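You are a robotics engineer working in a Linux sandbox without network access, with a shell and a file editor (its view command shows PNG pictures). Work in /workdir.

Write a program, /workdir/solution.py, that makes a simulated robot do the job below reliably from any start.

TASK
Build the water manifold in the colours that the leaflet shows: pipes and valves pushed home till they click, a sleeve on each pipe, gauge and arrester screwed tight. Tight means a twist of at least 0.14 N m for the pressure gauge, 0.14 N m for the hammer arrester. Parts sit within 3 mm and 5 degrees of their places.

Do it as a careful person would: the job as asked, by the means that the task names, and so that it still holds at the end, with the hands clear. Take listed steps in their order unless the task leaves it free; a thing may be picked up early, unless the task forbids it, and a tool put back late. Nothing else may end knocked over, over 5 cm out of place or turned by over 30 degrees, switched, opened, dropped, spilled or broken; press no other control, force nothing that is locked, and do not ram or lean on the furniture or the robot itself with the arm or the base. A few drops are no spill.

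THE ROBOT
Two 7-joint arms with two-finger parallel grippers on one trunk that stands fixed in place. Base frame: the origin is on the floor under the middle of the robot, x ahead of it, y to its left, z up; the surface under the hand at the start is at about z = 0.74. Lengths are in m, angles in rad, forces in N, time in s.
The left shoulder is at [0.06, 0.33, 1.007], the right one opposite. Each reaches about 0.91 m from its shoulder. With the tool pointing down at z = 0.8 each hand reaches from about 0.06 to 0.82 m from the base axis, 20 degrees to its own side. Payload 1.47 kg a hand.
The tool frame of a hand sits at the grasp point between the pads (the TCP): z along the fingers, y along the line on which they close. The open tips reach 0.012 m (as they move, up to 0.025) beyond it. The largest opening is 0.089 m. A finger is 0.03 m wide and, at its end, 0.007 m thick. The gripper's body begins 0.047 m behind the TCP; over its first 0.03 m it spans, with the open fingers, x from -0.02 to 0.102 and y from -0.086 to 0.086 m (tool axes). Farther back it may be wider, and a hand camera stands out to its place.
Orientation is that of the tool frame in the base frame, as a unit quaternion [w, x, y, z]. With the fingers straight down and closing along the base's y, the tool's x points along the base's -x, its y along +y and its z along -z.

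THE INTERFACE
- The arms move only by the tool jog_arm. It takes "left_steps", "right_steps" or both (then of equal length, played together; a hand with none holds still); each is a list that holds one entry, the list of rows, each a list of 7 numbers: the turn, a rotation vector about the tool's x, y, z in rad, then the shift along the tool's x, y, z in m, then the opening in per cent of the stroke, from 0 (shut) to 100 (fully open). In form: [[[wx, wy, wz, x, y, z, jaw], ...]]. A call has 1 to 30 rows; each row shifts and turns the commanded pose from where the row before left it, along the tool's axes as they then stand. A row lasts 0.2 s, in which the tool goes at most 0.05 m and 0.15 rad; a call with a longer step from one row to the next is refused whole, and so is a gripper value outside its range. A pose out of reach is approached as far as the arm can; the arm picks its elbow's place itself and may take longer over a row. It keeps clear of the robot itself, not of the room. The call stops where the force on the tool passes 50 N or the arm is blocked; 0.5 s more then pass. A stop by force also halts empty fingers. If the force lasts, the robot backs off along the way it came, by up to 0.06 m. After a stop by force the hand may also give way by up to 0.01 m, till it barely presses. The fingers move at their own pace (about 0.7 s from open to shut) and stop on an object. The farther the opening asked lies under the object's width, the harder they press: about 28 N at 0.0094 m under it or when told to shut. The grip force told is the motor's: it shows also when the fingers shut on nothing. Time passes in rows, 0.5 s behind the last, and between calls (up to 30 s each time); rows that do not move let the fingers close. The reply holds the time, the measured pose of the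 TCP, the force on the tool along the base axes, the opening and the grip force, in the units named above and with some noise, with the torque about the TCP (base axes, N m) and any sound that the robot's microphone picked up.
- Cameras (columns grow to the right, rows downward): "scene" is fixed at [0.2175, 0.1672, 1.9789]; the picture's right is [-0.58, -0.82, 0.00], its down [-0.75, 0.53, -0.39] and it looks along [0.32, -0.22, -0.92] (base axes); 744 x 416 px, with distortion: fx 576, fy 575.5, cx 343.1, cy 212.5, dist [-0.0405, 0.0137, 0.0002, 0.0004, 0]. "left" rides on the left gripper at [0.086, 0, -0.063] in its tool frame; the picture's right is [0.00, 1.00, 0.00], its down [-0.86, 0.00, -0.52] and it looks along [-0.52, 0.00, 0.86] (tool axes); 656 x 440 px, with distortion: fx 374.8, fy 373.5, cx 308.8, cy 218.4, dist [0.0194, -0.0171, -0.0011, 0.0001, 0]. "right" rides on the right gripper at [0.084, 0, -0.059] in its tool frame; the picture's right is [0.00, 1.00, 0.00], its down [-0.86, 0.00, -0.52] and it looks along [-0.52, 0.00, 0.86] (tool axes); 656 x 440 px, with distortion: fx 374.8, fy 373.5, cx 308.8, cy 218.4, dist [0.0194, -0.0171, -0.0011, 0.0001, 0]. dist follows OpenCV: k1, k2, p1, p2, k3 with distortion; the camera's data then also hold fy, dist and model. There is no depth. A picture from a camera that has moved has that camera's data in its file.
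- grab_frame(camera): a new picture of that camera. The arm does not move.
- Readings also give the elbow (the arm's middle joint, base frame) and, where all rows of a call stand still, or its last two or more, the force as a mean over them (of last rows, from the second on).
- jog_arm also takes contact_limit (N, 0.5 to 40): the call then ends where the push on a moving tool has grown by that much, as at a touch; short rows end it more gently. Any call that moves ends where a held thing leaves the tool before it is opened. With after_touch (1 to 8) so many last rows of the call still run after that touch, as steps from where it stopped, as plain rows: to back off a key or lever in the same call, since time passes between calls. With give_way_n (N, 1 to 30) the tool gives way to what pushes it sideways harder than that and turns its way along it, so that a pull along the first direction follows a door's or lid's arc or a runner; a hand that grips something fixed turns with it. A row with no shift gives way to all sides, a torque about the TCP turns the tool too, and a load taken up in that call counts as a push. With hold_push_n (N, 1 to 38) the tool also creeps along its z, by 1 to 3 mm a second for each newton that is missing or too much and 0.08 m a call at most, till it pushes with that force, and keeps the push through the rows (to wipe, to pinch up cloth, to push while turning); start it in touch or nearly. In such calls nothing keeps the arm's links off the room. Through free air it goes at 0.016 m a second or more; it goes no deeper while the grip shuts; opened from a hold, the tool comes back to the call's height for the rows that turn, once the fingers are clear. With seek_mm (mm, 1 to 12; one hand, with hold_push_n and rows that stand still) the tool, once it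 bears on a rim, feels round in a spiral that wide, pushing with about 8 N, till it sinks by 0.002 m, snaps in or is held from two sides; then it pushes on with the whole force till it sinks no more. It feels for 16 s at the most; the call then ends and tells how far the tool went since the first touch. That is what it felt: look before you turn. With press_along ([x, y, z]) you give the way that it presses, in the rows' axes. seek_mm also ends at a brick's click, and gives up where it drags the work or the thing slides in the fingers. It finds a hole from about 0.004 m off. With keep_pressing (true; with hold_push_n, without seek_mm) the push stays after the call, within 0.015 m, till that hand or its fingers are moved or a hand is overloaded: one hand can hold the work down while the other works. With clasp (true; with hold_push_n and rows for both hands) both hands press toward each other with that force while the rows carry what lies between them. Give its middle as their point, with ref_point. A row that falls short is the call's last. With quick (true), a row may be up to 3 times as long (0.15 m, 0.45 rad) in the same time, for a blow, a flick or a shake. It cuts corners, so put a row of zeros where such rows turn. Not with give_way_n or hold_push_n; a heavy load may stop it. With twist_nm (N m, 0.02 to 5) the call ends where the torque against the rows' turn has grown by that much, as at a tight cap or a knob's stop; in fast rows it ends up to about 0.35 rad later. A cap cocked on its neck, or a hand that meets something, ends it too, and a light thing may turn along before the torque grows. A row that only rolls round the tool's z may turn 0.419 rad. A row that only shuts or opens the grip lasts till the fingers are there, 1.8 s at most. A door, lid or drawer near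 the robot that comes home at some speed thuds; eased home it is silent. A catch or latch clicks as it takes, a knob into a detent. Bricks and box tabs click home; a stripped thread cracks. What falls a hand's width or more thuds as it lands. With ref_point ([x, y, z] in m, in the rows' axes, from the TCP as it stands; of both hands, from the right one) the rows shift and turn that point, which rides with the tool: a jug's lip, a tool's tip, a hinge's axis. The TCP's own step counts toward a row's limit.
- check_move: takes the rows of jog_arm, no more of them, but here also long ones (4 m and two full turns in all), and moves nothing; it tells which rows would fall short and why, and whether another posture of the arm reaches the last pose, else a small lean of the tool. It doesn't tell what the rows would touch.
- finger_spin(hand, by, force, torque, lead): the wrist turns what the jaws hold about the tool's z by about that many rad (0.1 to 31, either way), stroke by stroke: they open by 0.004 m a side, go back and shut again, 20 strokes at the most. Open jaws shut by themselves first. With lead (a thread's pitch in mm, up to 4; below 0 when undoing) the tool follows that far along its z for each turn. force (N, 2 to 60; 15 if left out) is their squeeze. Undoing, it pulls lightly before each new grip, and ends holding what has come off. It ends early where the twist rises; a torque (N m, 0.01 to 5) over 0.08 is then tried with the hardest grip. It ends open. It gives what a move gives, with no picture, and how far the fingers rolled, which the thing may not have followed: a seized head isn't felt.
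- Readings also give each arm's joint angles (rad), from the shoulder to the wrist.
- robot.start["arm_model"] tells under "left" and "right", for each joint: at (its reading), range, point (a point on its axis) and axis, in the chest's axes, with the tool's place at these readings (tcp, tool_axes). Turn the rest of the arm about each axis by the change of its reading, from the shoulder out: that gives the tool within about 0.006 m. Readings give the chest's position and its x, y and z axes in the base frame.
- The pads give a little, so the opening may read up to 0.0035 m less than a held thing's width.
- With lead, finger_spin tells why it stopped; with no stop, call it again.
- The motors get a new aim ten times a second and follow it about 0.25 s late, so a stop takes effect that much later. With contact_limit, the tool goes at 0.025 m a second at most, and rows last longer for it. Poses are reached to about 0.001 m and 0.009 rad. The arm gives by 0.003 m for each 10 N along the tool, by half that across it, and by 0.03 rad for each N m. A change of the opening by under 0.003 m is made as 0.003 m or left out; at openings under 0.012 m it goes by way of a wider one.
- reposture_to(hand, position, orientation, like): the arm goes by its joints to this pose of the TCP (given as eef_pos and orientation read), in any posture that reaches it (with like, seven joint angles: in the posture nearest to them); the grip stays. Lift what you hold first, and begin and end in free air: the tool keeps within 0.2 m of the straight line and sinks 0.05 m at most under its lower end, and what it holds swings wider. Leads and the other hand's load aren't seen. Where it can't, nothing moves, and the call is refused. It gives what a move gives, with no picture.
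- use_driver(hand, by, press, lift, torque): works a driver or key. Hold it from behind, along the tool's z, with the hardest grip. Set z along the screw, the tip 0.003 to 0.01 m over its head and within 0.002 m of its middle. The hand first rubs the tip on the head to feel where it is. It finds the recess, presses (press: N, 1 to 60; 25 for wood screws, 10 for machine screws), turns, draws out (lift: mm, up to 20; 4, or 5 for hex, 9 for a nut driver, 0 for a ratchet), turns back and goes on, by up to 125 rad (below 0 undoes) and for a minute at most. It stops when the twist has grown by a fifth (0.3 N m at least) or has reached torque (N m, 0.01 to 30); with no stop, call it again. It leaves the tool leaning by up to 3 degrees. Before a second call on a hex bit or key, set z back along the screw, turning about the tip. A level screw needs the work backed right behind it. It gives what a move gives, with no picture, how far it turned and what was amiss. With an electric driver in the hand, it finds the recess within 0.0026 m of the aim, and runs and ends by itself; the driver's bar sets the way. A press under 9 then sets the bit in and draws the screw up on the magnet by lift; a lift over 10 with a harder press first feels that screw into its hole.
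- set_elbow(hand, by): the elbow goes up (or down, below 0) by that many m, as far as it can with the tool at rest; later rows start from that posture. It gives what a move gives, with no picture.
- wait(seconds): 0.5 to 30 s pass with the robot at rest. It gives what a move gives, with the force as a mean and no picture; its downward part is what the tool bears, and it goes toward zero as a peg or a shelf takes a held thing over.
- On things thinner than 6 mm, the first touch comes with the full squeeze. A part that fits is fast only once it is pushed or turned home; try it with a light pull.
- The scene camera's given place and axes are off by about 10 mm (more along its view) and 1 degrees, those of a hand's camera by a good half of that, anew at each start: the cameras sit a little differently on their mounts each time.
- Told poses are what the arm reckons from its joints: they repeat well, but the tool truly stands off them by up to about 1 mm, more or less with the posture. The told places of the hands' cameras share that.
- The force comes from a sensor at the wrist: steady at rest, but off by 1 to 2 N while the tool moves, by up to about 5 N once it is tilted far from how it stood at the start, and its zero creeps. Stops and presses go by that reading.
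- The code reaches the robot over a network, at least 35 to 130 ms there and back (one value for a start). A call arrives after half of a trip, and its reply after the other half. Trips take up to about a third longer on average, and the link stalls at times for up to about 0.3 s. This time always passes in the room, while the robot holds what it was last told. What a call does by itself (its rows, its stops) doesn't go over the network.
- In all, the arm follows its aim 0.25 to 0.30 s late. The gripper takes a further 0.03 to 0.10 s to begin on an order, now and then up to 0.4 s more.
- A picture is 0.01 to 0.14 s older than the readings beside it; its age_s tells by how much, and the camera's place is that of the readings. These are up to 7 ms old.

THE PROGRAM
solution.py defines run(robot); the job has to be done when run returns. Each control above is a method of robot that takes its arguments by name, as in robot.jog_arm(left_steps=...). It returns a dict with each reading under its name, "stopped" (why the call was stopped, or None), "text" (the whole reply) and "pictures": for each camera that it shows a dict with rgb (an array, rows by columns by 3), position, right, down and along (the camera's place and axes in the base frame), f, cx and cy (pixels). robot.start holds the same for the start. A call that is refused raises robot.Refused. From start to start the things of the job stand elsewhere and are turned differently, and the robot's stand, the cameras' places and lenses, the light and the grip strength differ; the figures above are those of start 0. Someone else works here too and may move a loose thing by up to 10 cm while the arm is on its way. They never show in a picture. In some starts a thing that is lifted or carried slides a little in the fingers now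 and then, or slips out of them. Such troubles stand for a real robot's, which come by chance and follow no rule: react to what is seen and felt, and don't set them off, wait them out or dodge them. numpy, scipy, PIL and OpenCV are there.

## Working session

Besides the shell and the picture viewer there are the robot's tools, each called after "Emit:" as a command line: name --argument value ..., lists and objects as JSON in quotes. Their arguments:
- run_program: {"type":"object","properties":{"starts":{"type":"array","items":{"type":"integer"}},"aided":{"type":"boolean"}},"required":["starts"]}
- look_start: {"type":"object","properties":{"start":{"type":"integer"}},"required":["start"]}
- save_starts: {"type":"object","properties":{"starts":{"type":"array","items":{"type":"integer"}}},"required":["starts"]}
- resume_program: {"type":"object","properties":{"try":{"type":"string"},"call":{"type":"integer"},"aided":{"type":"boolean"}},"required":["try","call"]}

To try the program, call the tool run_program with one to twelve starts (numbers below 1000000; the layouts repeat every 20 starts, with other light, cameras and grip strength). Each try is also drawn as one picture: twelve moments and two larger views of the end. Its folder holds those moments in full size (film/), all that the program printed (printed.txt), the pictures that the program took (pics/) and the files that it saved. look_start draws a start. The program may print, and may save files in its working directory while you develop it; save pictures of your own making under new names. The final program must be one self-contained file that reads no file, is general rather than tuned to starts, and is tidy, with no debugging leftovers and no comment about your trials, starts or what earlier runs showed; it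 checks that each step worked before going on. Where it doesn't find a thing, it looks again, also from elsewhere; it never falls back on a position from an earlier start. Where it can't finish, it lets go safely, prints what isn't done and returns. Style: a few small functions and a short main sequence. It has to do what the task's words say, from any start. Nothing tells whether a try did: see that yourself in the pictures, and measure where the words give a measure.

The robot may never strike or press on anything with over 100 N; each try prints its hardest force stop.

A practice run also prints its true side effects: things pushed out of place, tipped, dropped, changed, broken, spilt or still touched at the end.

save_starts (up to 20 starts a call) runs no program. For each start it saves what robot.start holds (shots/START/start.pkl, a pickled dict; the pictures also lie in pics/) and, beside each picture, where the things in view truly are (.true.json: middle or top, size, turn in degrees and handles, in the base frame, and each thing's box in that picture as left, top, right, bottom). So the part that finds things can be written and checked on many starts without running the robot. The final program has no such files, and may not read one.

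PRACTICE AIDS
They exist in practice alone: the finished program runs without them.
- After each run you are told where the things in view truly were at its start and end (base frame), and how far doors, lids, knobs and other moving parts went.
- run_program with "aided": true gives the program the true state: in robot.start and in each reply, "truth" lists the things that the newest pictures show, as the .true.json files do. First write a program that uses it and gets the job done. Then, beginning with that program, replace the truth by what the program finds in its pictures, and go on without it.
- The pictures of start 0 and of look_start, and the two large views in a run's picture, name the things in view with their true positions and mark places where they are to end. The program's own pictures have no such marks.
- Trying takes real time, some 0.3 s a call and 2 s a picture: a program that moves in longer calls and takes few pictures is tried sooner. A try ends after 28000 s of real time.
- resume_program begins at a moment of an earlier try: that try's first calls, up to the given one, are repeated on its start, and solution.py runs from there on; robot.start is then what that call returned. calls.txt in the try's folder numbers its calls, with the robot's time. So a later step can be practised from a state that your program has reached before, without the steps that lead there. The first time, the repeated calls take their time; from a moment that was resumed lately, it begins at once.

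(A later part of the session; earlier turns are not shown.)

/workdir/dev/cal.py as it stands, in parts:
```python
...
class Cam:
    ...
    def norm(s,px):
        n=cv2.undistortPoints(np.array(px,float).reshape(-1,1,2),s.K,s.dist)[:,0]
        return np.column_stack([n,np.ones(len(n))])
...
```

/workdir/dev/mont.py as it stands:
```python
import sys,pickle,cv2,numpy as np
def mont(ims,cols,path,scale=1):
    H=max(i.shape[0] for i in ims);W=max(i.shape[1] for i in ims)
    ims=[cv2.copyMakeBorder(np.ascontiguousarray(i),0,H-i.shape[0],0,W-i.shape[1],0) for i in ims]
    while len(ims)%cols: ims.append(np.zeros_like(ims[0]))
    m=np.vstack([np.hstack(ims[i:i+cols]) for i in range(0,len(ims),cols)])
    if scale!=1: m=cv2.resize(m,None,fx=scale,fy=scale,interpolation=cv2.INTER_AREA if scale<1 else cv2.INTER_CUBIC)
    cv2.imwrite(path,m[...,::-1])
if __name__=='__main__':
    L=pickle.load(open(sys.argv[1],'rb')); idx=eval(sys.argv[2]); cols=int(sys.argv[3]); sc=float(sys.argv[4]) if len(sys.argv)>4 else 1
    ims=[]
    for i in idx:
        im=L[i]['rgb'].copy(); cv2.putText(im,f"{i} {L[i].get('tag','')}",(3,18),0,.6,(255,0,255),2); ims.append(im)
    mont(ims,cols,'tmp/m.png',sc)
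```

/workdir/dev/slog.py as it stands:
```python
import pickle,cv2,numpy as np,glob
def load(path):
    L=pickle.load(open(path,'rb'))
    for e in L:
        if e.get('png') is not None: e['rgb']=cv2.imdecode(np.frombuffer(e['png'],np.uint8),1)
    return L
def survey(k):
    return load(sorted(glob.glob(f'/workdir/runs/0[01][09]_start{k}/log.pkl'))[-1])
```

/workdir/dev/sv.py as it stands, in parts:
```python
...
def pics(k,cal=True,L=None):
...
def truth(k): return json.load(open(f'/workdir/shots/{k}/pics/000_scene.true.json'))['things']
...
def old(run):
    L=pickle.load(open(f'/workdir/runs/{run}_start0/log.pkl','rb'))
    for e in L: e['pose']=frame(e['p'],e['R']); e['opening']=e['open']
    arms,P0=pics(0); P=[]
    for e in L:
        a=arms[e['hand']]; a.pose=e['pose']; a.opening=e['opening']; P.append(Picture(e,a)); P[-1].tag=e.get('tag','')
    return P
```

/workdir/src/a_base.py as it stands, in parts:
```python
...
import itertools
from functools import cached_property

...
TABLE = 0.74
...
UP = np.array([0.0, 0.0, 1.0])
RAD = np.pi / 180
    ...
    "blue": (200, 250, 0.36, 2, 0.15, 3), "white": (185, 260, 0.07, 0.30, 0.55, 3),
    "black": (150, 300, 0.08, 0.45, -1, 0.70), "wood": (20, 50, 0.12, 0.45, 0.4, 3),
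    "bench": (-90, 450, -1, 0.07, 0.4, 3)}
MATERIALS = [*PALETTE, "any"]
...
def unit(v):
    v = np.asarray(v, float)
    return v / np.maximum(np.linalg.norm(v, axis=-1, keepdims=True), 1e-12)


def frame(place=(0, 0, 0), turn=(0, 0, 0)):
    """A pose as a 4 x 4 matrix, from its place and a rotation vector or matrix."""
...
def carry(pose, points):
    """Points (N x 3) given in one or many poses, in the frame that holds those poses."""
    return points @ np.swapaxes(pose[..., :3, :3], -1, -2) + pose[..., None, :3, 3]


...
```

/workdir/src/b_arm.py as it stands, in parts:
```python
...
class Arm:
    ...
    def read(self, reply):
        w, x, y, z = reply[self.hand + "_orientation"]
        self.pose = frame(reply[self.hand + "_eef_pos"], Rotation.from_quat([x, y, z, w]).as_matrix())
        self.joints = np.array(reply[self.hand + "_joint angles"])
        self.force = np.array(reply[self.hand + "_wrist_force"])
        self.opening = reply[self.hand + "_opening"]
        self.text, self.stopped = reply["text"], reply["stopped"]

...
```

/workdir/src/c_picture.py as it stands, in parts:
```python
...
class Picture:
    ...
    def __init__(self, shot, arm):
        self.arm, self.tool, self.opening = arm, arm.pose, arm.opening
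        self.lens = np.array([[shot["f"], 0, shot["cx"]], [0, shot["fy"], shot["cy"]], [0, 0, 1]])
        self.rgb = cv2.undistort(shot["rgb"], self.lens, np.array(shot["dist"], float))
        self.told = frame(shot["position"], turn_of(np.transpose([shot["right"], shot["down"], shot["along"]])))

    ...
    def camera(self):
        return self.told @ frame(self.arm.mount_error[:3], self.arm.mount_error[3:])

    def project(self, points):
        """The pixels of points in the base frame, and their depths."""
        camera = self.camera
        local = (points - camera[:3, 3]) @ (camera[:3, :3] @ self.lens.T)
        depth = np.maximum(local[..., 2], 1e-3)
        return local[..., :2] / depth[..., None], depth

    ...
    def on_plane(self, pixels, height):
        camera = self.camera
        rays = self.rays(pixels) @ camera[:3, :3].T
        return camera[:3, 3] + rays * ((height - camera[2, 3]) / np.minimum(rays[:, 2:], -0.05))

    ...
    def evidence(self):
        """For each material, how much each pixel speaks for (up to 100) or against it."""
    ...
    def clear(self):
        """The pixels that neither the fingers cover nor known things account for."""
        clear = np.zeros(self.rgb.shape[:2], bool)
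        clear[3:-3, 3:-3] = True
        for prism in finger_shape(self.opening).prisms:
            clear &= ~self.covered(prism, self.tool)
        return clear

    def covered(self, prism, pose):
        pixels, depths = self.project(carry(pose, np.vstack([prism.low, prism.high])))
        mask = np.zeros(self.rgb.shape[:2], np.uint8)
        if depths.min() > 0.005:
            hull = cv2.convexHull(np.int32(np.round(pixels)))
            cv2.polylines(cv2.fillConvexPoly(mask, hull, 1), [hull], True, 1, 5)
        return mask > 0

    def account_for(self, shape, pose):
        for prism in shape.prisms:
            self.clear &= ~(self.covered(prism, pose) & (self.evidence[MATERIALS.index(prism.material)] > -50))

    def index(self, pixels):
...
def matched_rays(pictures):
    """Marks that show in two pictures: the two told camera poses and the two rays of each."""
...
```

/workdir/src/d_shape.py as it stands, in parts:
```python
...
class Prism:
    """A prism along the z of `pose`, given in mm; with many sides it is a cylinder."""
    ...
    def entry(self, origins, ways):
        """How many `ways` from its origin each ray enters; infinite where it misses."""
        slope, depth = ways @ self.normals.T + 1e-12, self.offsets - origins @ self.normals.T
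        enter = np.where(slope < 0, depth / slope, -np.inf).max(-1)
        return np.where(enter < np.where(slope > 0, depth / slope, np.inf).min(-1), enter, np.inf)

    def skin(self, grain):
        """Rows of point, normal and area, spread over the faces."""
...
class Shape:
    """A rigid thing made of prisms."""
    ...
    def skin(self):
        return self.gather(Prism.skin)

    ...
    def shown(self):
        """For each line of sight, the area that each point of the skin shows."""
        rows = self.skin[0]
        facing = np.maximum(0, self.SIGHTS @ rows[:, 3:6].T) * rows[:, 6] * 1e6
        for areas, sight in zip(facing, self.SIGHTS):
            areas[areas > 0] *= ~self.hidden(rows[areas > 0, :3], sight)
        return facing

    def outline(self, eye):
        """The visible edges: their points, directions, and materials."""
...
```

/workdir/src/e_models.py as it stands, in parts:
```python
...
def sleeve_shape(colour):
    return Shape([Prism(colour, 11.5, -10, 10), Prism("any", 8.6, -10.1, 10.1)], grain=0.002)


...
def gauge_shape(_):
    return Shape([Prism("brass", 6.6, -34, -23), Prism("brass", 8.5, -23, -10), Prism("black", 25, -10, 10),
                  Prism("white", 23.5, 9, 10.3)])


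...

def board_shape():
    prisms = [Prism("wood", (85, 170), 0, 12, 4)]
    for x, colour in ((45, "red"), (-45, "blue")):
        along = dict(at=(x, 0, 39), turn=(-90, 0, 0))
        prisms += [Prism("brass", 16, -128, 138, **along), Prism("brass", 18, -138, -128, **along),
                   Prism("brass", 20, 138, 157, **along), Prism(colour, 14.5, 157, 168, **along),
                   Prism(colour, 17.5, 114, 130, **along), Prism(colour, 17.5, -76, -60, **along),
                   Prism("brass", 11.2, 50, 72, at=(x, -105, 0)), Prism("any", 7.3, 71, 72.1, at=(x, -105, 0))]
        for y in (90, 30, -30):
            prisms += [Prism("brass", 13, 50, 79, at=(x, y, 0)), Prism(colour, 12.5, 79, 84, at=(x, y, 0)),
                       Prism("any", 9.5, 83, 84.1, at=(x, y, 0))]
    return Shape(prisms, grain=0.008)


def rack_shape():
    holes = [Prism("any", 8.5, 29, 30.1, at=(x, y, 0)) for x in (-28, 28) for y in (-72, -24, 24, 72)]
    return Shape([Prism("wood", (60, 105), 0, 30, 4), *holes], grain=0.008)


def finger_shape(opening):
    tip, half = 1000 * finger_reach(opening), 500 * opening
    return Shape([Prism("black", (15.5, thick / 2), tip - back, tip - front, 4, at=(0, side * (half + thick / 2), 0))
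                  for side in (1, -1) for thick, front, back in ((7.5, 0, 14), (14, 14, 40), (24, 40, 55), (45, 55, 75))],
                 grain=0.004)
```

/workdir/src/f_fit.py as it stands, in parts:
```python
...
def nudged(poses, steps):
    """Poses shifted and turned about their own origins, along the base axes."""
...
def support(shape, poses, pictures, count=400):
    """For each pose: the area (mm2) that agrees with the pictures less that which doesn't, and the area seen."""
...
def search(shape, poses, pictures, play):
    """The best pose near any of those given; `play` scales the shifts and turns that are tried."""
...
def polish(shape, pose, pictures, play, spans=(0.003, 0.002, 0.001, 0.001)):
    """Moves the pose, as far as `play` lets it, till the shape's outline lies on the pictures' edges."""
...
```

```bash
cd /workdir/dev && cat > x.py <<'E'
from sv import *
P=old('004'); arms,Q=pics(1); arms,R=pics(13)
ims=[P[i].rgb for i in(14,15,16)]+[Q[2].rgb,Q[5].rgb,cv2.resize(cv2.imread('../shots/13/pics/000_scene.png')[:220,250:578,::-1],None,fx=2,fy=2,interpolation=2)]
mont(ims,3,'../tmp/m.png')
for k in (1,2,10,13,16):
    arms,P=pics(k); A,B,a,b=matched_rays([P[i] for i in(7,8,11,12)]); e=arms['right'].mount_error; F=frame(e[:3],e[3:]); A=A@F;B=B@F
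    a=(A[:,:3,:3]@a[...,None])[...,0]; b=(B[:,:3,:3]@b[...,None])[...,0]; t=B[:,:3,3]-A[:,:3,3]; n=np.cross(a,b)
    X=A[:,:3,3]+a*((np.cross(t,b)*n).sum(1)/(n*n).sum(1))[:,None]; ok=(abs((unit(n)*t).sum(1))<.001)&(X[:,0]>.85)&(X[:,2]>.75)&(abs(X[:,1])<.3)
    X=X[ok]; r=least_squares(lambda c:(X[:,0]-c[0]-c[1]*X[:,1]-c[2]*(X[:,2]-.74))*1000,[.86,0,1],loss='cauchy'); print(k,len(X),r.x*1000,np.degrees(np.arctan(r.x[2]/np.hypot(1,r.x[1]))),np.median(abs(r.fun)),X[:,2].max())
E
python3 x.py
```

```text
1 412 [848.1  -13.33 586.91] 30.40678661762821 0.6965675345067717 0.8264982144549344
2 332 [846.78  73.4  567.63] 29.514399702751607 0.8413330902180012 0.8417079957180671
10 6 [828.55   7.18 277.  ] 15.482120233762604 0.27271505198652246 0.8407094967495036
13 239 [851.69 -39.13 569.1 ] 29.62555188975136 0.7699105562586229 0.8355774226105526
16 201 [ 811.8  -143.17  617.98] 31.455830290431983 0.761041549942082 0.8268152348271673
```

View /workdir/tmp/m.png

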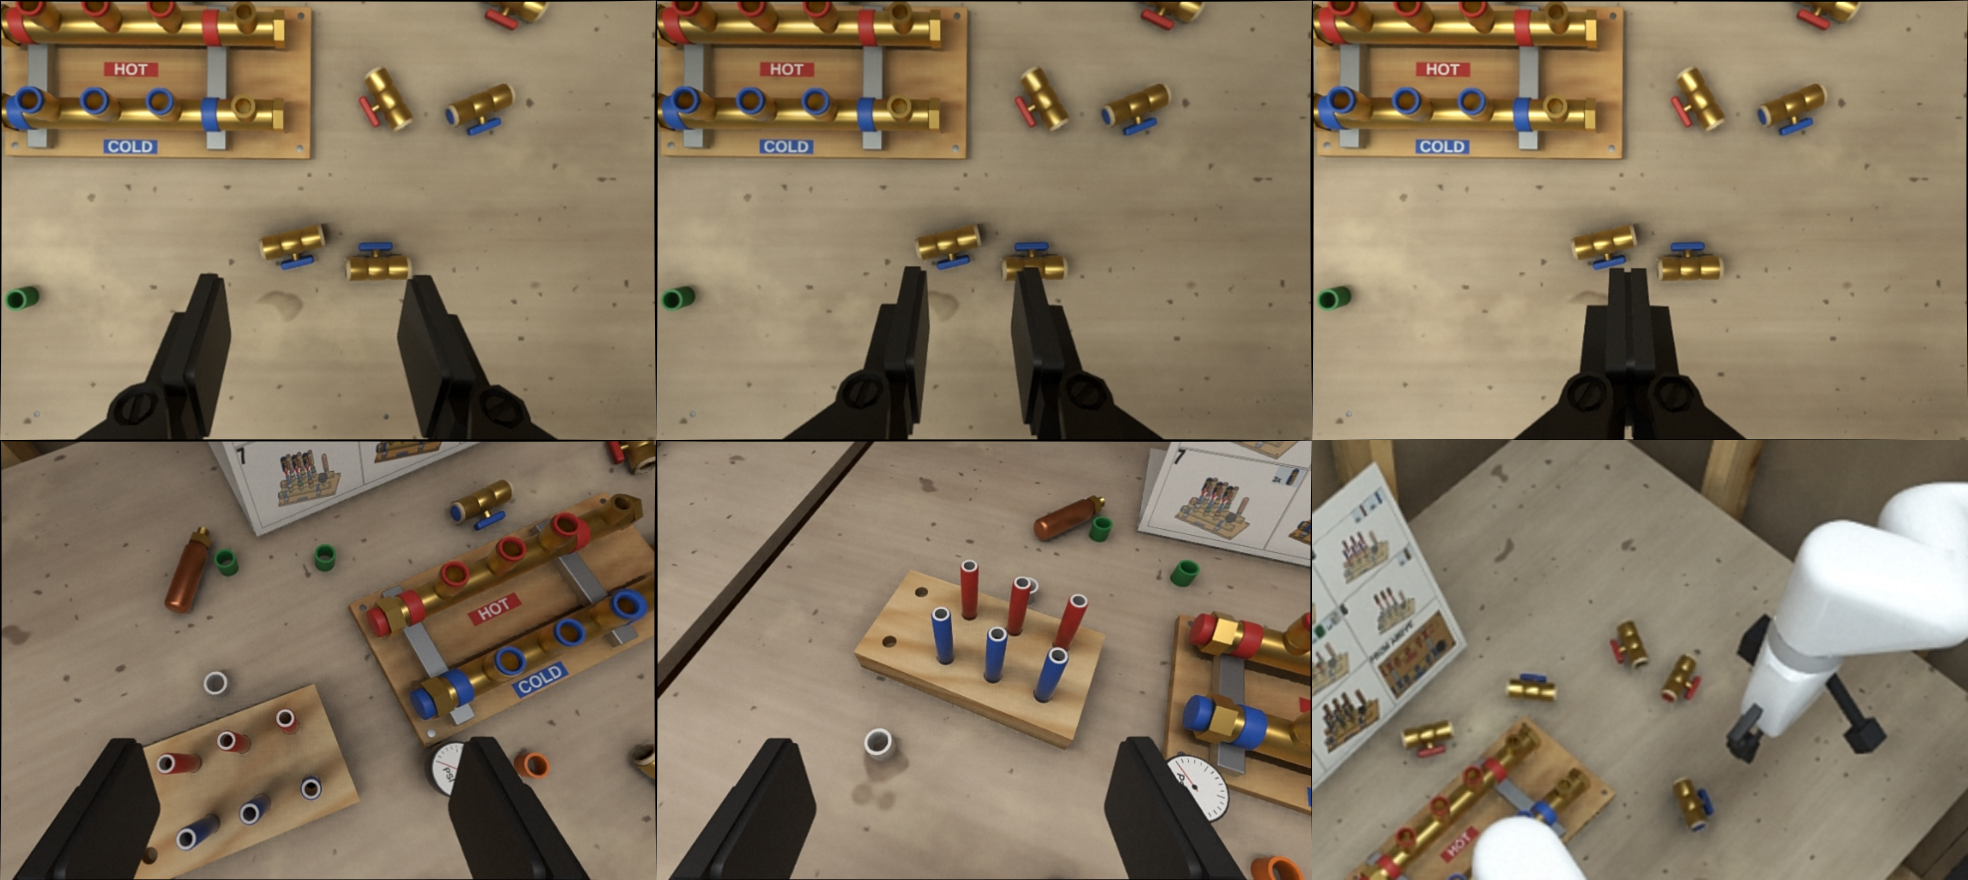

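```bash
cd /workdir && python3 - <<'E'
s=open('src/e_models.py').read()
s=s.replace("def board_shape():","def board_shape(_):").replace("def rack_shape():","def rack_shape(_):")
s=s.replace('''    holes = [Prism("any", 8.5, 29, 30.1, at=(x, y, 0)) for x in (-28, 28) for y in (-72, -24, 24, 72)]
''','''    holes = [Prism("any", 8.5, 29, 30.1, at=(x, y, 0)) for x, y in RACK_HOLES]
''')
s=s.replace('''

def finger_shape''','''

def leaflet_shape(_):
    return Shape([Prism("white", (152, 214), -3, 0, 4, at=(76, 0, 132), turn=(0, -60, 0)),
                  Prism("any", (152, 214), -3, 0, 4, at=(228, 0, 132), turn=(0, 60, 0))], grain=0.01)


def finger_shape''')
s='''

RACK_HOLES = list(itertools.product((-28, 28), (-72, -24, 24, 72)))
'''+s
s+='''

# For each kind: its shape, the material that gives it away, and the ways it rests (tilt, roll about its axis).
KINDS = {
    "board": (board_shape, "blue", [(0, 0)]),
    "leaflet": (leaflet_shape, "white", [(0, 0)]),
    "rack": (rack_shape, "wood", [(0, 0)]),
    "pipe": (pipe_shape, None, [(0, 0), (90, 0)]),
    "gauge": (gauge_shape, "black", [(0, 0), (45, 0), (90, 0), (180, 0)]),
    "arrester": (arrester_shape, "copper", [(0, 0), (90, 0), (180, 0)]),
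    "valve": (valve_shape, None, [(0, 0), (90, 20), (90, 160), (180, 0)]),
    "sleeve": (sleeve_shape, None, [(0, 0), (90, 0)])}
'''
open('src/e_models.py','w').write(s)
E
sed -i 's/^from functools import cached_property/from functools import cache, cached_property/' src/a_base.py
cat > src/g_things.py <<'E'


# ---------------------------------------------------------------- things on the bench

CELL, CORNER, CELLS = 0.0015, np.array([0.0, -0.9]), (900, 1200)
SLIDING = np.array([0.004, 0.004, 0, 0, 0, 0.12])
LOOSE = np.array([0.004, 0.004, 0.004, 0.2, 0.2, 0.2])


def cells(points):
    index = np.int32(np.clip((points[..., :2] - CORNER) / CELL + 0.5, 0, np.subtract(CELLS, 1)))
    return index[..., 0], index[..., 1]


def on_bench(points):
    return (points[..., 0] > 0.28) & (points[..., 0] < 1.02) & (np.abs(points[..., 1]) < 0.66)


@cache
def shape_of(kind, colour):
    return KINDS[kind][0](colour)


class Thing:
    """A thing of the job and its pose, as far as that is known."""

    def __init__(self, kind, colour=None, pose=None):
        self.kind, self.colour, self.shape = kind, colour, shape_of(kind, colour)
        self.key = MATERIALS.index(colour or KINDS[kind][1])
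        self.rests = np.array([frame(turn=(tilt * RAD, 0, 0)) @ frame(turn=roll * RAD * UP) for tilt, roll in KINDS[kind][2]])
        self.pose, self.fitted, self.drawn = pose, False, None

    def __str__(self):
        return f"{self.colour or ''} {self.kind}".strip()

    def patches(self):
        """The heights of its upper side, piece by piece, as windows of the bench's grid."""
        if self.drawn is None or self.drawn[0] is not self.pose:
            back, patches = np.linalg.inv(self.pose), []
            for prism in self.shape.prisms:
                rows, columns = cells(carry(self.pose, np.vstack([prism.low, prism.high])))
                window = np.s_[rows.min():rows.max() + 1, columns.min():columns.max() + 1]
                sky = np.dstack([np.mgrid[window].transpose(1, 2, 0) * CELL + CORNER, 2 + 0 * np.mgrid[window][0]])
                patches.append((window, 2 - prism.entry(carry(back, sky), -back[:3, 2])))
            self.drawn = self.pose, patches
        return self.drawn[1]

    def match(self, pictures):
        """How well the pictures bear out its pose, from -1 to 1; 0 where they don't show it."""
        gain, seen = support(self.shape, self.pose[None], pictures)
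        return gain[0] / (seen[0] + 0.2 * self.shape.shown[:, self.shape.skin[1] == self.key].sum(1).mean())


def relief(things):
    """A map of heights over the bench."""
    heights = np.full(CELLS, TABLE, np.float32)
    for thing in things:
        for window, patch in thing.patches() if thing.pose is not None else ():
            heights[window] = np.maximum(heights[window], patch)
    return heights


def guesses(thing, pictures, floor, near, within, count=3000):
    """Resting poses that put the thing's telling material where some picture shows that material."""
    sightings = []
    for picture in pictures:
        v, u = np.nonzero((picture.evidence[thing.key] > 50) & picture.clear)
        spots = picture.on_plane(np.column_stack([u, v]), TABLE + 0.02)
        sightings += [np.hstack([spots, picture.camera[:3, 3] - spots])[on_bench(spots)]]
    sightings = np.vstack(sightings)
    if not len(sightings):
        return sightings
    spots, ways = np.split(DICE.choice(sightings, 2 * count), 2, axis=1)
    poses = nudged(DICE.choice(thing.rests, 2 * count), DICE.uniform(-np.pi, np.pi, (2 * count, 1)) * np.eye(6)[5])
    marks = carry(poses, DICE.choice(thing.shape.skin[0][thing.shape.skin[1] == thing.key, :3], (2 * count, 1)))[:, 0]
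    lowest = carry(poses, thing.shape.corners)[..., 2].min(1)
    level = TABLE + np.where(DICE.random(2 * count) < 0.5, 0, DICE.choice([0.008, 0.012, 0.03], 2 * count))
    poses[:, :3, 3] = spots - marks + ways * ((level - lowest + marks[:, 2] - spots[:, 2]) / ways[:, 2])[:, None]
    keep = (np.abs(floor[cells(poses[:, :3, 3])] - level) < 0.002) & on_bench(poses[:, :3, 3])
    return poses[keep & (np.linalg.norm(poses[:, :2, 3] - near[:2], axis=1) < within)]


def locate(thing, pictures, others, near=np.zeros(2), within=2.0):
    """Finds the thing among what the others don't account for; tells how well it matches there."""
    for picture, other in itertools.product(pictures, others):
        picture.account_for(other)
    poses = guesses(thing, pictures, relief([other for other in others if other.kind in ("board", "rack")]), near, within)
    if not len(poses):
        return -1
    thing.pose = search(thing.shape, poses, pictures, SLIDING * (3 if thing.kind in ("board", "leaflet", "rack") else 1))
    showing = [picture for picture in pictures if thing.match([picture]) > 0.05]
    if showing:
        thing.pose = polish(thing.shape, thing.pose, showing, SLIDING)
    return thing.match(pictures)
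E
python3 - <<'E'
s=open('/workdir/src/c_picture.py').read()
s=s.replace('''    def account_for(self, shape, pose):
        for prism in shape.prisms:
            self.clear &= ~(self.covered(prism, pose) & (self.evidence[MATERIALS.index(prism.material)] > -50))
''','''    def account_for(self, thing):
        if thing.pose is not None and thing not in self.known:
            self.known.append(thing)
            for prism in thing.shape.prisms:
                alike = self.evidence[MATERIALS.index(prism.material)] > -50
                self.clear &= ~(self.covered(prism, thing.pose) & (alike | (thing.kind == "leaflet")))
''').replace("self.arm, self.tool, self.opening = arm, arm.pose, arm.opening","self.arm, self.tool, self.opening, self.known = arm, arm.pose, arm.opening, []")
open('/workdir/src/c_picture.py','w').write(s)
E
cd dev && cat > det.py <<'E'
from sv import *
import sys
def detect(k):
    arms,P=pics(k); P=P[:12]; found=[]; out=[]
    for kind,col in [('board',None),('leaflet',None),('rack',None)]:
        t=Thing(kind,col); m=locate(t,P,found); found.append(t); out.append(f'{kind[0]}{m:.2f}')
    for x,y in RACK_HOLES:
        c=[Thing('pipe',col,found[2].pose@frame((x/1000,y/1000,.053))) for col in('red','blue')]; m=[t.match(P) for t in c]
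        out.append(f'{max(m):.1f}')
        if max(m)>0: found.append(c[np.argmax(m)])
    for kind,col in [('gauge',None),('arrester',None)]+[('valve',c) for c in('red','blue') for _ in range(3)]+[('sleeve',c) for c in('green','green','yellow','orange','white','white')]:
        t=Thing(kind,col); m=locate(t,P,found); found.append(t); out.append(f'{kind[0]}{m:.2f}')
    err=[]
    for t in truth(k):
        c=np.array(t['centre']); d=[np.linalg.norm((f.pose@[-.0075*(f.kind=='valve'),0,0,1])[:3]-c) for f in found if f.kind in t['name'] and f.pose is not None]; err.append(min(d+[1])*1000)
    return found,P,' '.join(out),np.array(err)
if __name__=='__main__':
    for k in eval(sys.argv[1]):
        t0=time.time(); found,P,o,err=detect(k); print(k,o,'| err %.1f %.1f %.1f'%(err[:6].max(),err[6:12].max(),err[12:].max()),'%.0fs'%(time.time()-t0),flush=True)
        pickle.dump([(f.kind,f.colour,f.pose) for f in found],open(f'../tmp/found{k}.pkl','wb'))
E
(python3 det.py "range(0,4)" & python3 det.py "range(10,14)"; wait) 2>&1 | sort -n
```

```text
0 b0.42 l0.22 r0.43 -0.9 0.0 0.1 0.0 -0.9 -0.1 0.0 -0.0 g0.49 a0.78 v0.46 v0.44 v0.50 v0.52 v0.65 v0.59 s0.68 s0.66 s0.50 s0.82 s0.78 s0.73 | err 159.4 49.9 1.5 23s
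1 b0.46 l0.36 r0.46 -0.2 -0.1 -0.3 -0.9 -0.2 -0.1 -0.2 -0.9 g0.39 a0.78 v0.60 v0.53 v0.50 v0.42 v0.51 v0.22 s0.77 s0.77 s0.15 s0.55 s0.77 s0.70 | err 184.8 1000.0 94.9 14s
2 b0.44 l0.19 r0.51 -0.9 -0.2 -0.2 -0.3 -0.9 -0.4 -0.3 -0.3 g0.27 a0.75 v0.30 v0.44 v0.53 v0.47 v0.50 v0.62 s0.66 s0.54 s0.29 s0.62 s0.86 s0.59 | err 193.1 1000.0 1.7 14s
3 b0.44 l0.45 r0.52 -0.0 0.1 -0.1 -0.9 -0.1 -0.1 -0.1 -0.9 g0.49 a0.75 v0.51 v0.47 v0.48 v0.53 v0.49 v0.45 s0.70 s0.75 s0.46 s0.76 s0.93 s0.84 | err 191.1 74.2 2.0 14s
10 b0.47 l0.34 r0.46 -0.9 -0.1 -0.0 -0.1 -0.9 -0.1 -0.2 -0.2 g0.45 a0.77 v0.45 v0.51 v0.63 v0.43 v0.57 v0.65 s0.74 s0.71 s0.16 s0.61 s0.92 s0.70 | err 138.9 1000.0 1.9 22s
11 b0.44 l0.20 r0.47 -0.3 -0.4 -0.3 -0.9 -0.2 -0.4 -0.3 -0.9 g0.47 a0.72 v0.52 v0.51 v0.48 v0.57 v0.63 v0.45 s0.73 s0.66 s0.23 s0.38 s0.80 s0.70 | err 218.7 1000.0 1.2 14s
12 b0.43 l0.56 r0.40 -0.9 -0.3 -0.3 -0.3 -0.9 -0.2 -0.3 -0.4 g0.31 a0.70 v0.59 v0.45 v0.55 v0.60 v0.52 v0.54 s0.77 s0.70 s0.46 s0.64 s0.74 s0.90 | err 90.8 1000.0 1.1 14s
13 b0.38 l0.31 r0.44 -0.8 -0.3 -0.2 -0.4 -0.9 -0.3 -0.3 -0.1 g0.53 a0.70 v0.38 v0.59 v0.48 v0.42 v0.47 v0.46 s0.74 s0.72 s0.49 s0.66 s0.88 s0.89 | err 160.9 1000.0 1.9 14s
```

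```bash
cd /workdir/dev && cat >> sv.py <<'E'
COL=np.array([(255,0,0),(255,140,0),(150,70,30),(160,140,0),(255,255,0),(0,200,0),(0,60,255),(255,255,255),(60,0,90),(230,190,150),(110,110,110),(0,0,0)],np.uint8)
def labels(p):
    e=p.evidence[:-1]; l=COL[e.argmax(0)]; l[e.max(0)<=0]=(0,130,130); l[~p.clear]//=2; return l
def draw(p,things,k=1):
    im=cv2.resize(p.rgb,None,fx=k,fy=k,interpolation=2)
    for t in things:
        if t.pose is None: continue
        pts,dirs,m=t.shape.outline((np.linalg.inv(t.pose)@p.camera)[:3,3])
        if len(pts):
            for u in (p.project(carry(t.pose,pts))[0]+.5)*k-.5:
                if abs(u).max()<3000: cv2.circle(im,(int(u[0]*16),int(u[1]*16)),8,(0,255,255),-1,cv2.LINE_AA,4)
    return im
def found(k): return [Thing(*f) for f in pickle.load(open(f'/workdir/tmp/found{k}.pkl','rb'))]
E
cat > x.py <<'E'
from sv import *
ims=[]
for k,i in((2,2),(11,5),(1,8)):
    arms,P=pics(k); ims+=[draw(P[i],found(k)),labels(P[i])]
mont(ims,2,'../tmp/m.png',1.3)
E
python3 x.py
```

```text
(no output)
```

View /workdir/tmp/m.png

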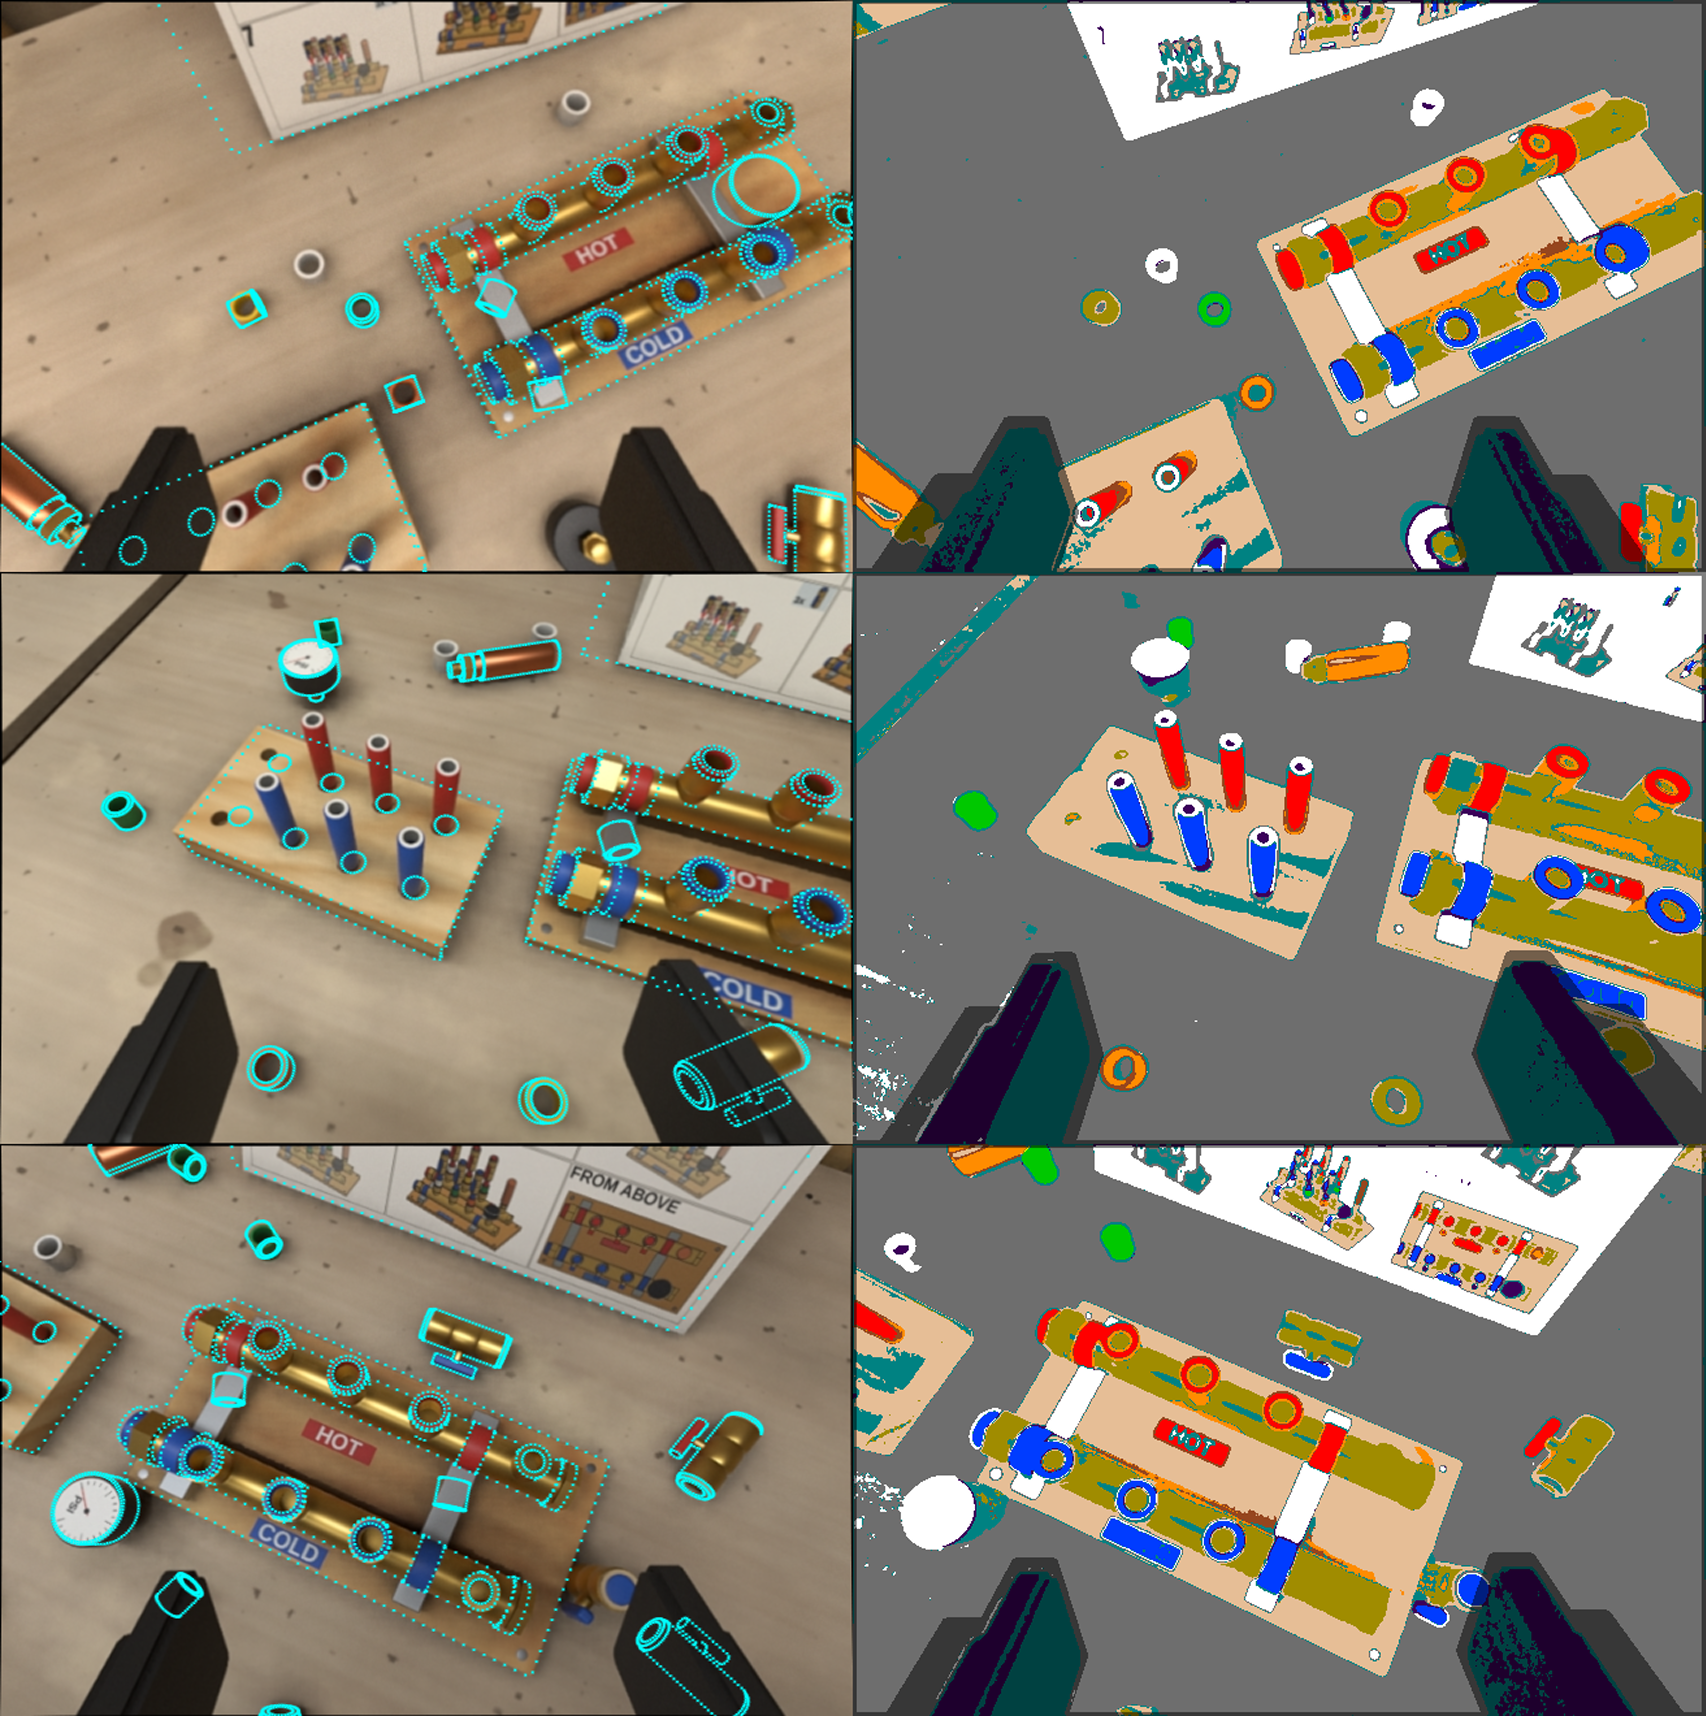

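```bash
cd /workdir && python3 - <<'E'
import re
s=open('src/e_models.py').read()
s=s.replace('''

RACK_HOLES = list(itertools.product((-28, 28), (-72, -24, 24, 72)))
''','')
s=s.replace('''    holes = [Prism("any", 8.5, 29, 30.1, at=(x, y, 0)) for x, y in RACK_HOLES]
    return Shape([Prism("wood", (60, 105), 0, 30, 4), *holes], grain=0.008)''','''    return Shape([Prism("wood", (60, 105), 0, 30, 4)], grain=0.008)''')
s=s.replace('Prism("any", 8.6, -10.1, 10.1)','Prism(colour, 8.6, -10.1, 10.1)')
s=s.replace('''Prism("white", 23.5, 9, 10.3)])''','''Prism("white", 23.5, 9, 10.3), Prism("grey", 24.8, -10.1, -9)])''')
s=s.replace('''    prisms = [Prism("wood", (85, 170), 0, 12, 4)]
''','''    prisms = [Prism("wood", (85, 170), 0, 12, 4), Prism("red", (10, 30), 11, 12.2, 4, at=(3, 30, 0)),
              Prism("blue", (10, 30), 11, 12.2, 4, at=(-73, 30, 0))]
    prisms += [Prism("grey", (75, 9), 12, 22, 4, at=(0, y, 0)) for y in (122, -68)]
''')
s=s.replace('''    return Shape([Prism("white", (152, 214), -3, 0, 4, at=(76, 0, 132), turn=(0, -60, 0)),
                  Prism("any", (152, 214), -3, 0, 4, at=(228, 0, 132), turn=(0, 60, 0))], grain=0.01)''','''    front = dict(sides=4, at=(75, 0, 131), turn=(0, -60, 0))
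    return Shape([Prism("white", (150, 210), -2, 0, **front), Prism("any", (135, 195), -1, 0.1, **front)], grain=0.006)''')
open('src/e_models.py','w').write(s)
s=open('src/a_base.py').read()
s=s.replace('''"black": (150, 300, 0.08, 0.45, -1, 0.70), "wood": (20, 50, 0.12, 0.45, 0.4, 3),
    "bench": (-90, 450, -1, 0.07, 0.4, 3)}''','''"grey": (185, 260, 0.07, 0.35, 0.15, 3), "black": (-90, 450, -1, 0.35, -1, 0.45), "wood": (20, 50, 0.09, 0.45, 0.4, 3)}''')
open('src/a_base.py','w').write(s)
s=open('src/g_things.py').read()
s=s.replace('''    level = TABLE + np.where(DICE.random(2 * count) < 0.5, 0, DICE.choice([0.008, 0.012, 0.03], 2 * count))
    poses[:, :3, 3] = spots - marks + ways * ((level - lowest + marks[:, 2] - spots[:, 2]) / ways[:, 2])[:, None]
''','''    level = TABLE + DICE.choice([0, 0, 0.012, 0.03], 2 * count)
    lowest += 0.022 * (thing.kind == "pipe") * (level > TABLE + 0.02) * poses[:, 2, 2]
    poses[:, :3, 3] = spots - marks + ways * ((level - lowest + marks[:, 2] - spots[:, 2]) / ways[:, 2])[:, None]
''')
open('src/g_things.py','w').write(s)
s=open('dev/det.py').read()
a=s.index('    for x,y in RACK'); b=s.index("    for kind,col in [('gauge'")
s=s[:a]+s[b:].replace("[('gauge',None),","[('pipe',c) for c in('red','blue') for _ in range(3)]+[('gauge',None),")
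open('dev/det.py','w').write(s)
s=open('dev/sv.py').read()
s=s.replace("(60,0,90),(230,190,150),(110,110,110),(0,0,0)]","(170,170,220),(60,0,90),(230,190,150),(0,0,0)]").replace("(0,130,130)","(110,110,110)")
open('dev/sv.py','w').write(s)
E
cd dev; (python3 det.py "range(0,10)" & python3 det.py "range(10,20)"; wait) 2>&1 | sort -n | sed 's/0\././g'
```

```text
0 b.47 l.42 r.48 p.29 p.26 p.15 p.32 p.22 p.04 g.76 a.78 v.46 v.44 v.52 v.52 v.59 v.65 s.65 s.58 s.49 s.82 s.95 s.95 | err 156.8 .9 1.5 30s
1 b.48 l.49 r.45 p.33 p.17 p.16 p.32 p.42 p.09 g.72 a.78 v.59 v.53 v.49 v.48 v.51 v.23 s.86 s.85 s.10 s.56 s.87 s.93 | err 184.8 33.6 .9 18s
2 b.51 l.47 r.58 p.47 p.20 p-.04 p.14 p.08 p-.18 g.63 a.73 v.30 v.44 v.52 v.48 v.50 v.62 s.63 s.35 s.32 s.68 s.95 s.89 | err 8.7 3.2 1.7 18s
3 b.52 l.62 r.52 p.22 p.28 p-.05 p.24 p.36 p.29 g.80 a.75 v.50 v.47 v.47 v.52 v.49 v.45 s.44 s.55 s.41 s.81 s.90 s.96 | err 26.1 4.6 2.0 19s
4 b.52 l.26 r.54 p.26 p.30 p.32 p.33 p.42 p-.03 g.69 a.76 v.61 v.42 v.51 v.56 v.61 v.64 s.84 s.69 s.53 s.45 s.57 s.86 | err 148.2 33.6 2.0 19s
5 b.51 l.54 r.48 p.57 p.20 p.05 p.31 p.10 p-.00 g.73 a.78 v.56 v.38 v.36 v.66 v.55 v.67 s.67 s.47 s.53 s.30 s.92 s.64 | err 258.6 4.7 1.8 20s
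6 b.50 l.29 r.52 p.23 p.22 p.09 p.38 p.14 p.03 g.70 a.78 v.62 v.48 v.62 v.58 v.61 v.54 s.59 s.51 s.18 s.71 s.37 s.85 | err 89.0 28.2 1.9 18s
7 b.49 l.72 r.53 p.29 p.29 p.16 p.46 p.29 p.38 g.70 a.81 v.53 v.49 v.63 v.52 v.67 v.56 s.63 s.62 s.55 s.69 s.40 s.23 | err 3.1 24.5 1.3 19s
8 b.47 l.48 r.61 p.49 p.26 p-.16 p.26 p.29 p.12 g.65 a.68 v.41 v.60 v.31 v.49 v.57 v.29 s.79 s.69 s.50 s.56 s.92 s.94 | err 44.9 43.2 1.8 19s
9 b.48 l.27 r.58 p.30 p.25 p.26 p.18 p.47 p-.02 g.66 a.65 v.43 v.58 v.37 v.55 v.47 v.56 s.43 s.60 s.16 s.59 s.82 s.63 | err 3.1 32.7 1.2 17s
10 b.52 l.52 r.49 p.43 p.19 p.39 p.17 p.07 p.05 g.75 a.79 v.44 v.51 v.63 v.43 v.67 v.64 s.62 s.63 s.07 s.59 s.95 s.88 | err 138.9 29.4 1.9 30s
11 b.52 l.39 r.51 p.16 p.22 p.12 p.26 p.10 p.05 g.72 a.72 v.51 v.51 v.48 v.57 v.45 v.63 s.59 s.67 s.17 s.32 s.93 s.84 | err 207.1 24.2 1.2 18s
12 b.50 l.50 r.48 p.51 p.08 p.09 p.29 p-.06 p.02 g.34 a.71 v.60 v.45 v.55 v.60 v.52 v.54 s.68 s.61 s.24 s.70 s.92 s.68 | err 9.8 39.9 1.1 18s
13 b.45 l.45 r.46 p.56 p.03 p-.05 p.23 p.26 p.03 g.73 a.70 v.40 v.59 v.48 v.43 v.46 v.44 s.67 s.60 s.43 s.47 s.86 s.91 | err 172.6 37.5 1.9 19s
14 b.47 l.72 r.46 p.62 p.19 p-.22 p.34 p.01 p.22 g.64 a.79 v.40 v.50 v.33 v.48 v.42 v.54 s.75 s.71 s.65 s.69 s.67 s.59 | err 2.2 48.2 1.1 18s
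15 b.48 l.52 r.35 p.18 p.20 p.11 p.33 p.09 p.06 g.70 a.79 v.52 v.61 v.35 v.49 v.47 v.47 s.72 s.53 s.63 s.64 s.94 s.91 | err 84.8 53.5 2.8 18s
16 b.49 l.49 r.57 p.56 p.21 p-.08 p.19 p.32 p.07 g.75 a.76 v.48 v.53 v.53 v.50 v.44 v.47 s.52 s.81 s.34 s.56 s.80 s.88 | err 199.6 39.9 1.7 18s
17 b.49 l.54 r.55 p.21 p.21 p.41 p.41 p.08 p.06 g.74 a.77 v.48 v.50 v.44 v.61 v.54 v.51 s.71 s.54 s.40 s.44 s.87 s.93 | err 128.2 36.8 .5 20s
18 b.52 l.55 r.51 p.29 p.03 p.01 p.17 p.08 p.02 g.71 a.83 v.43 v.51 v.44 v.65 v.68 v.60 s.68 s.61 s.66 s.77 s.88 s.83 | err 156.9 2.0 1.2 19s
19 b.48 l.73 r.56 p.32 p.27 p.11 p.26 p.24 p.09 g.69 a.79 v.44 v.51 v.50 v.48 v.54 v.23 s.84 s.45 s.47 s.81 s.69 s.88 | err 377.9 48.5 25.9 17s
```

```bash
cd /workdir/dev && cat > stat.py <<'E'
from sv import *
D={}
for k in range(20):
    arms,P=pics(k); P=P[:12]; F=found(k); T=truth(k); use=[]
    for f in F:
        if f.pose is None: continue
        if f.kind in('pipe','sleeve','valve'):
            d=min(np.linalg.norm((f.pose@[-.0075*(f.kind=='valve'),0,0,1])[:3]-t['centre']) for t in T if f.kind in t['name'])
            if d>.0035: continue
        use.append(f)
    for f in use:
        pr=np.concatenate([np.full(len(p.skin(f.shape.grain)),i) for i,p in enumerate(f.shape.prisms)]) if not hasattr(f.shape,'pr') else f.shape.pr; f.shape.pr=pr
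        for p in P:
            rows,m=f.shape.skin; eye=(np.linalg.inv(f.pose)@p.camera)[:3,3]; a=f.shape.shown[np.argmax(f.shape.SIGHTS@eye)]
            X=carry(f.pose,rows[:,:3]); v,u=p.index(p.project(X)[0]); ok=(np.random.random(len(a))<a/a.max())&p.clear[v,u]&((X[:,2]>.775)|(f.kind!='pipe'))
            if not ok.any(): continue
            if not hasattr(p,'hsv'): p.hsv=cv2.cvtColor(np.float32(cv2.GaussianBlur(np.float32(p.rgb),(0,0),.6)/p.arm.bench_colour),cv2.COLOR_RGB2HSV)
            for mm in set(m[ok]):
                s=ok&(m==mm); D.setdefault((MATERIALS[mm],f.kind),[]).append(np.column_stack([p.hsv[v[s],u[s]],p.evidence[mm,v[s],u[s]]]))
for key in sorted(D):
    x=np.vstack(D[key]); x[:,0]=(x[:,0]+45)%360-45; q=[10,25,50,75,90]
    print(key,len(x),'ev %.0f'%x[:,3].mean(),'H',np.percentile(x[:,0],q).round(),'S',np.percentile(x[:,1],q),'V',np.percentile(x[:,2],q))
E
mv stat.py cstat.py; python3 cstat.py
```

```text
('any', 'board') 4852 ev 0 H [  1.  20.  37. 224. 228.] S [0.45 0.62 0.74 0.85 0.92] V [0.32 0.43 0.58 0.79 1.03]
('any', 'leaflet') 8486 ev 0 H [ 34.  45. 214. 216. 218.] S [0.08 0.17 0.18 0.21 0.39] V [0.66 0.79 1.16 1.47 1.57]
('any', 'valve') 14054 ev 0 H [ 35.  41.  51.  71. 210.] S [0.03 0.05 0.09 0.17 0.36] V [0.45 0.61 0.82 1.04 1.19]
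('black', 'gauge') 8126 ev 29 H [ 30.  44. 212. 219. 233.] S [0.02 0.04 0.08 0.16 0.22] V [0.21 0.25 0.33 0.57 0.9 ]
('black', 'pipe') 3433 ev -59 H [ 19. 214. 217. 221. 229.] S [0.14 0.18 0.21 0.24 0.45] V [0.22 0.36 0.6  0.96 1.28]
('blue', 'board') 9406 ev 57 H [220. 223. 224. 226. 231.] S [0.21 0.41 0.63 0.73 0.78] V [0.61 0.84 1.1  1.32 1.51]
('blue', 'pipe') 10595 ev 36 H [224. 225. 226. 229. 235.] S [0.11 0.28 0.51 0.66 0.73] V [0.49 0.61 0.76 0.92 1.05]
('blue', 'valve') 13664 ev 69 H [223. 224. 224. 225. 227.] S [0.29 0.56 0.68 0.73 0.77] V [0.47 0.67 0.99 1.25 1.4 ]
('brass', 'arrester') 4914 ev 51 H [37. 39. 41. 44. 49.] S [0.21 0.37 0.5  0.6  0.67] V [0.47 0.56 0.66 0.79 0.99]
('brass', 'board') 37135 ev 38 H [34. 37. 41. 46. 59.] S [0.27 0.42 0.55 0.65 0.73] V [0.53 0.62 0.72 0.88 1.26]
('brass', 'gauge') 722 ev 10 H [37. 39. 43. 50. 92.] S [0.14 0.25 0.36 0.54 0.66] V [0.22 0.29 0.46 0.77 1.14]
('brass', 'valve') 85381 ev 47 H [38. 40. 42. 47. 56.] S [0.2  0.34 0.5  0.6  0.65] V [0.53 0.6  0.7  0.89 1.33]
('copper', 'arrester') 27776 ev 80 H [19. 20. 21. 22. 23.] S [0.3  0.45 0.59 0.65 0.69] V [0.52 0.58 0.65 0.78 1.18]
('green', 'sleeve') 32051 ev 69 H [127. 135. 140. 145. 152.] S [0.18 0.34 0.48 0.58 0.7 ] V [0.33 0.42 0.52 0.68 0.83]
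('grey', 'board') 8390 ev 51 H [ 36. 215. 217. 218. 221.] S [0.15 0.21 0.25 0.28 0.33] V [0.54 0.73 0.97 1.23 1.53]
('grey', 'gauge') 1398 ev 87 H [215. 217. 218. 220. 221.] S [0.13 0.22 0.24 0.26 0.28] V [0.41 0.49 0.59 0.68 0.73]
('orange', 'sleeve') 18004 ev 65 H [18. 20. 22. 24. 25.] S [0.32 0.47 0.64 0.76 0.85] V [0.46 0.58 0.74 0.97 1.16]
('red', 'board') 8127 ev 26 H [-6. -2.  2. 19. 34.] S [0.3  0.39 0.59 0.67 0.71] V [0.63 0.8  0.92 1.02 1.11]
('red', 'pipe') 14819 ev 40 H [ 1.  3.  7. 13. 19.] S [0.35 0.5  0.63 0.69 0.71] V [0.59 0.65 0.73 0.83 0.91]
('red', 'valve') 4417 ev 69 H [-7. -5. -1.  3. 12.] S [0.32 0.49 0.56 0.62 0.67] V [0.46 0.61 0.84 1.02 1.12]
('white', 'gauge') 13992 ev 98 H [215. 216. 217. 218. 220.] S [0.18 0.21 0.22 0.23 0.25] V [1.28 1.56 1.73 1.85 2.  ]
('white', 'leaflet') 53592 ev 53 H [ 41. 213. 215. 216. 218.] S [0.09 0.17 0.19 0.2  0.25] V [0.72 0.97 1.4  1.53 1.61]
('white', 'pipe') 5886 ev -2 H [ -6.  42. 221. 227. 253.] S [0.07 0.11 0.17 0.25 0.37] V [0.82 1.   1.21 1.45 1.62]
('white', 'sleeve') 9875 ev 50 H [191. 212. 215. 217. 219.] S [0.05 0.1  0.16 0.2  0.22] V [0.53 0.69 0.92 1.25 1.54]
('wood', 'board') 74928 ev 57 H [30. 33. 36. 38. 42.] S [0.23 0.27 0.32 0.37 0.52] V [0.56 0.73 0.89 1.03 1.14]
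('wood', 'rack') 42777 ev 51 H [ 33.  37.  41.  45. 217.] S [0.12 0.15 0.2  0.27 0.42] V [0.65 0.84 1.07 1.23 1.34]
('yellow', 'sleeve') 17460 ev 42 H [48. 50. 52. 54. 55.] S [0.37 0.53 0.69 0.8  0.9 ] V [0.48 0.61 0.76 0.98 1.17]
```

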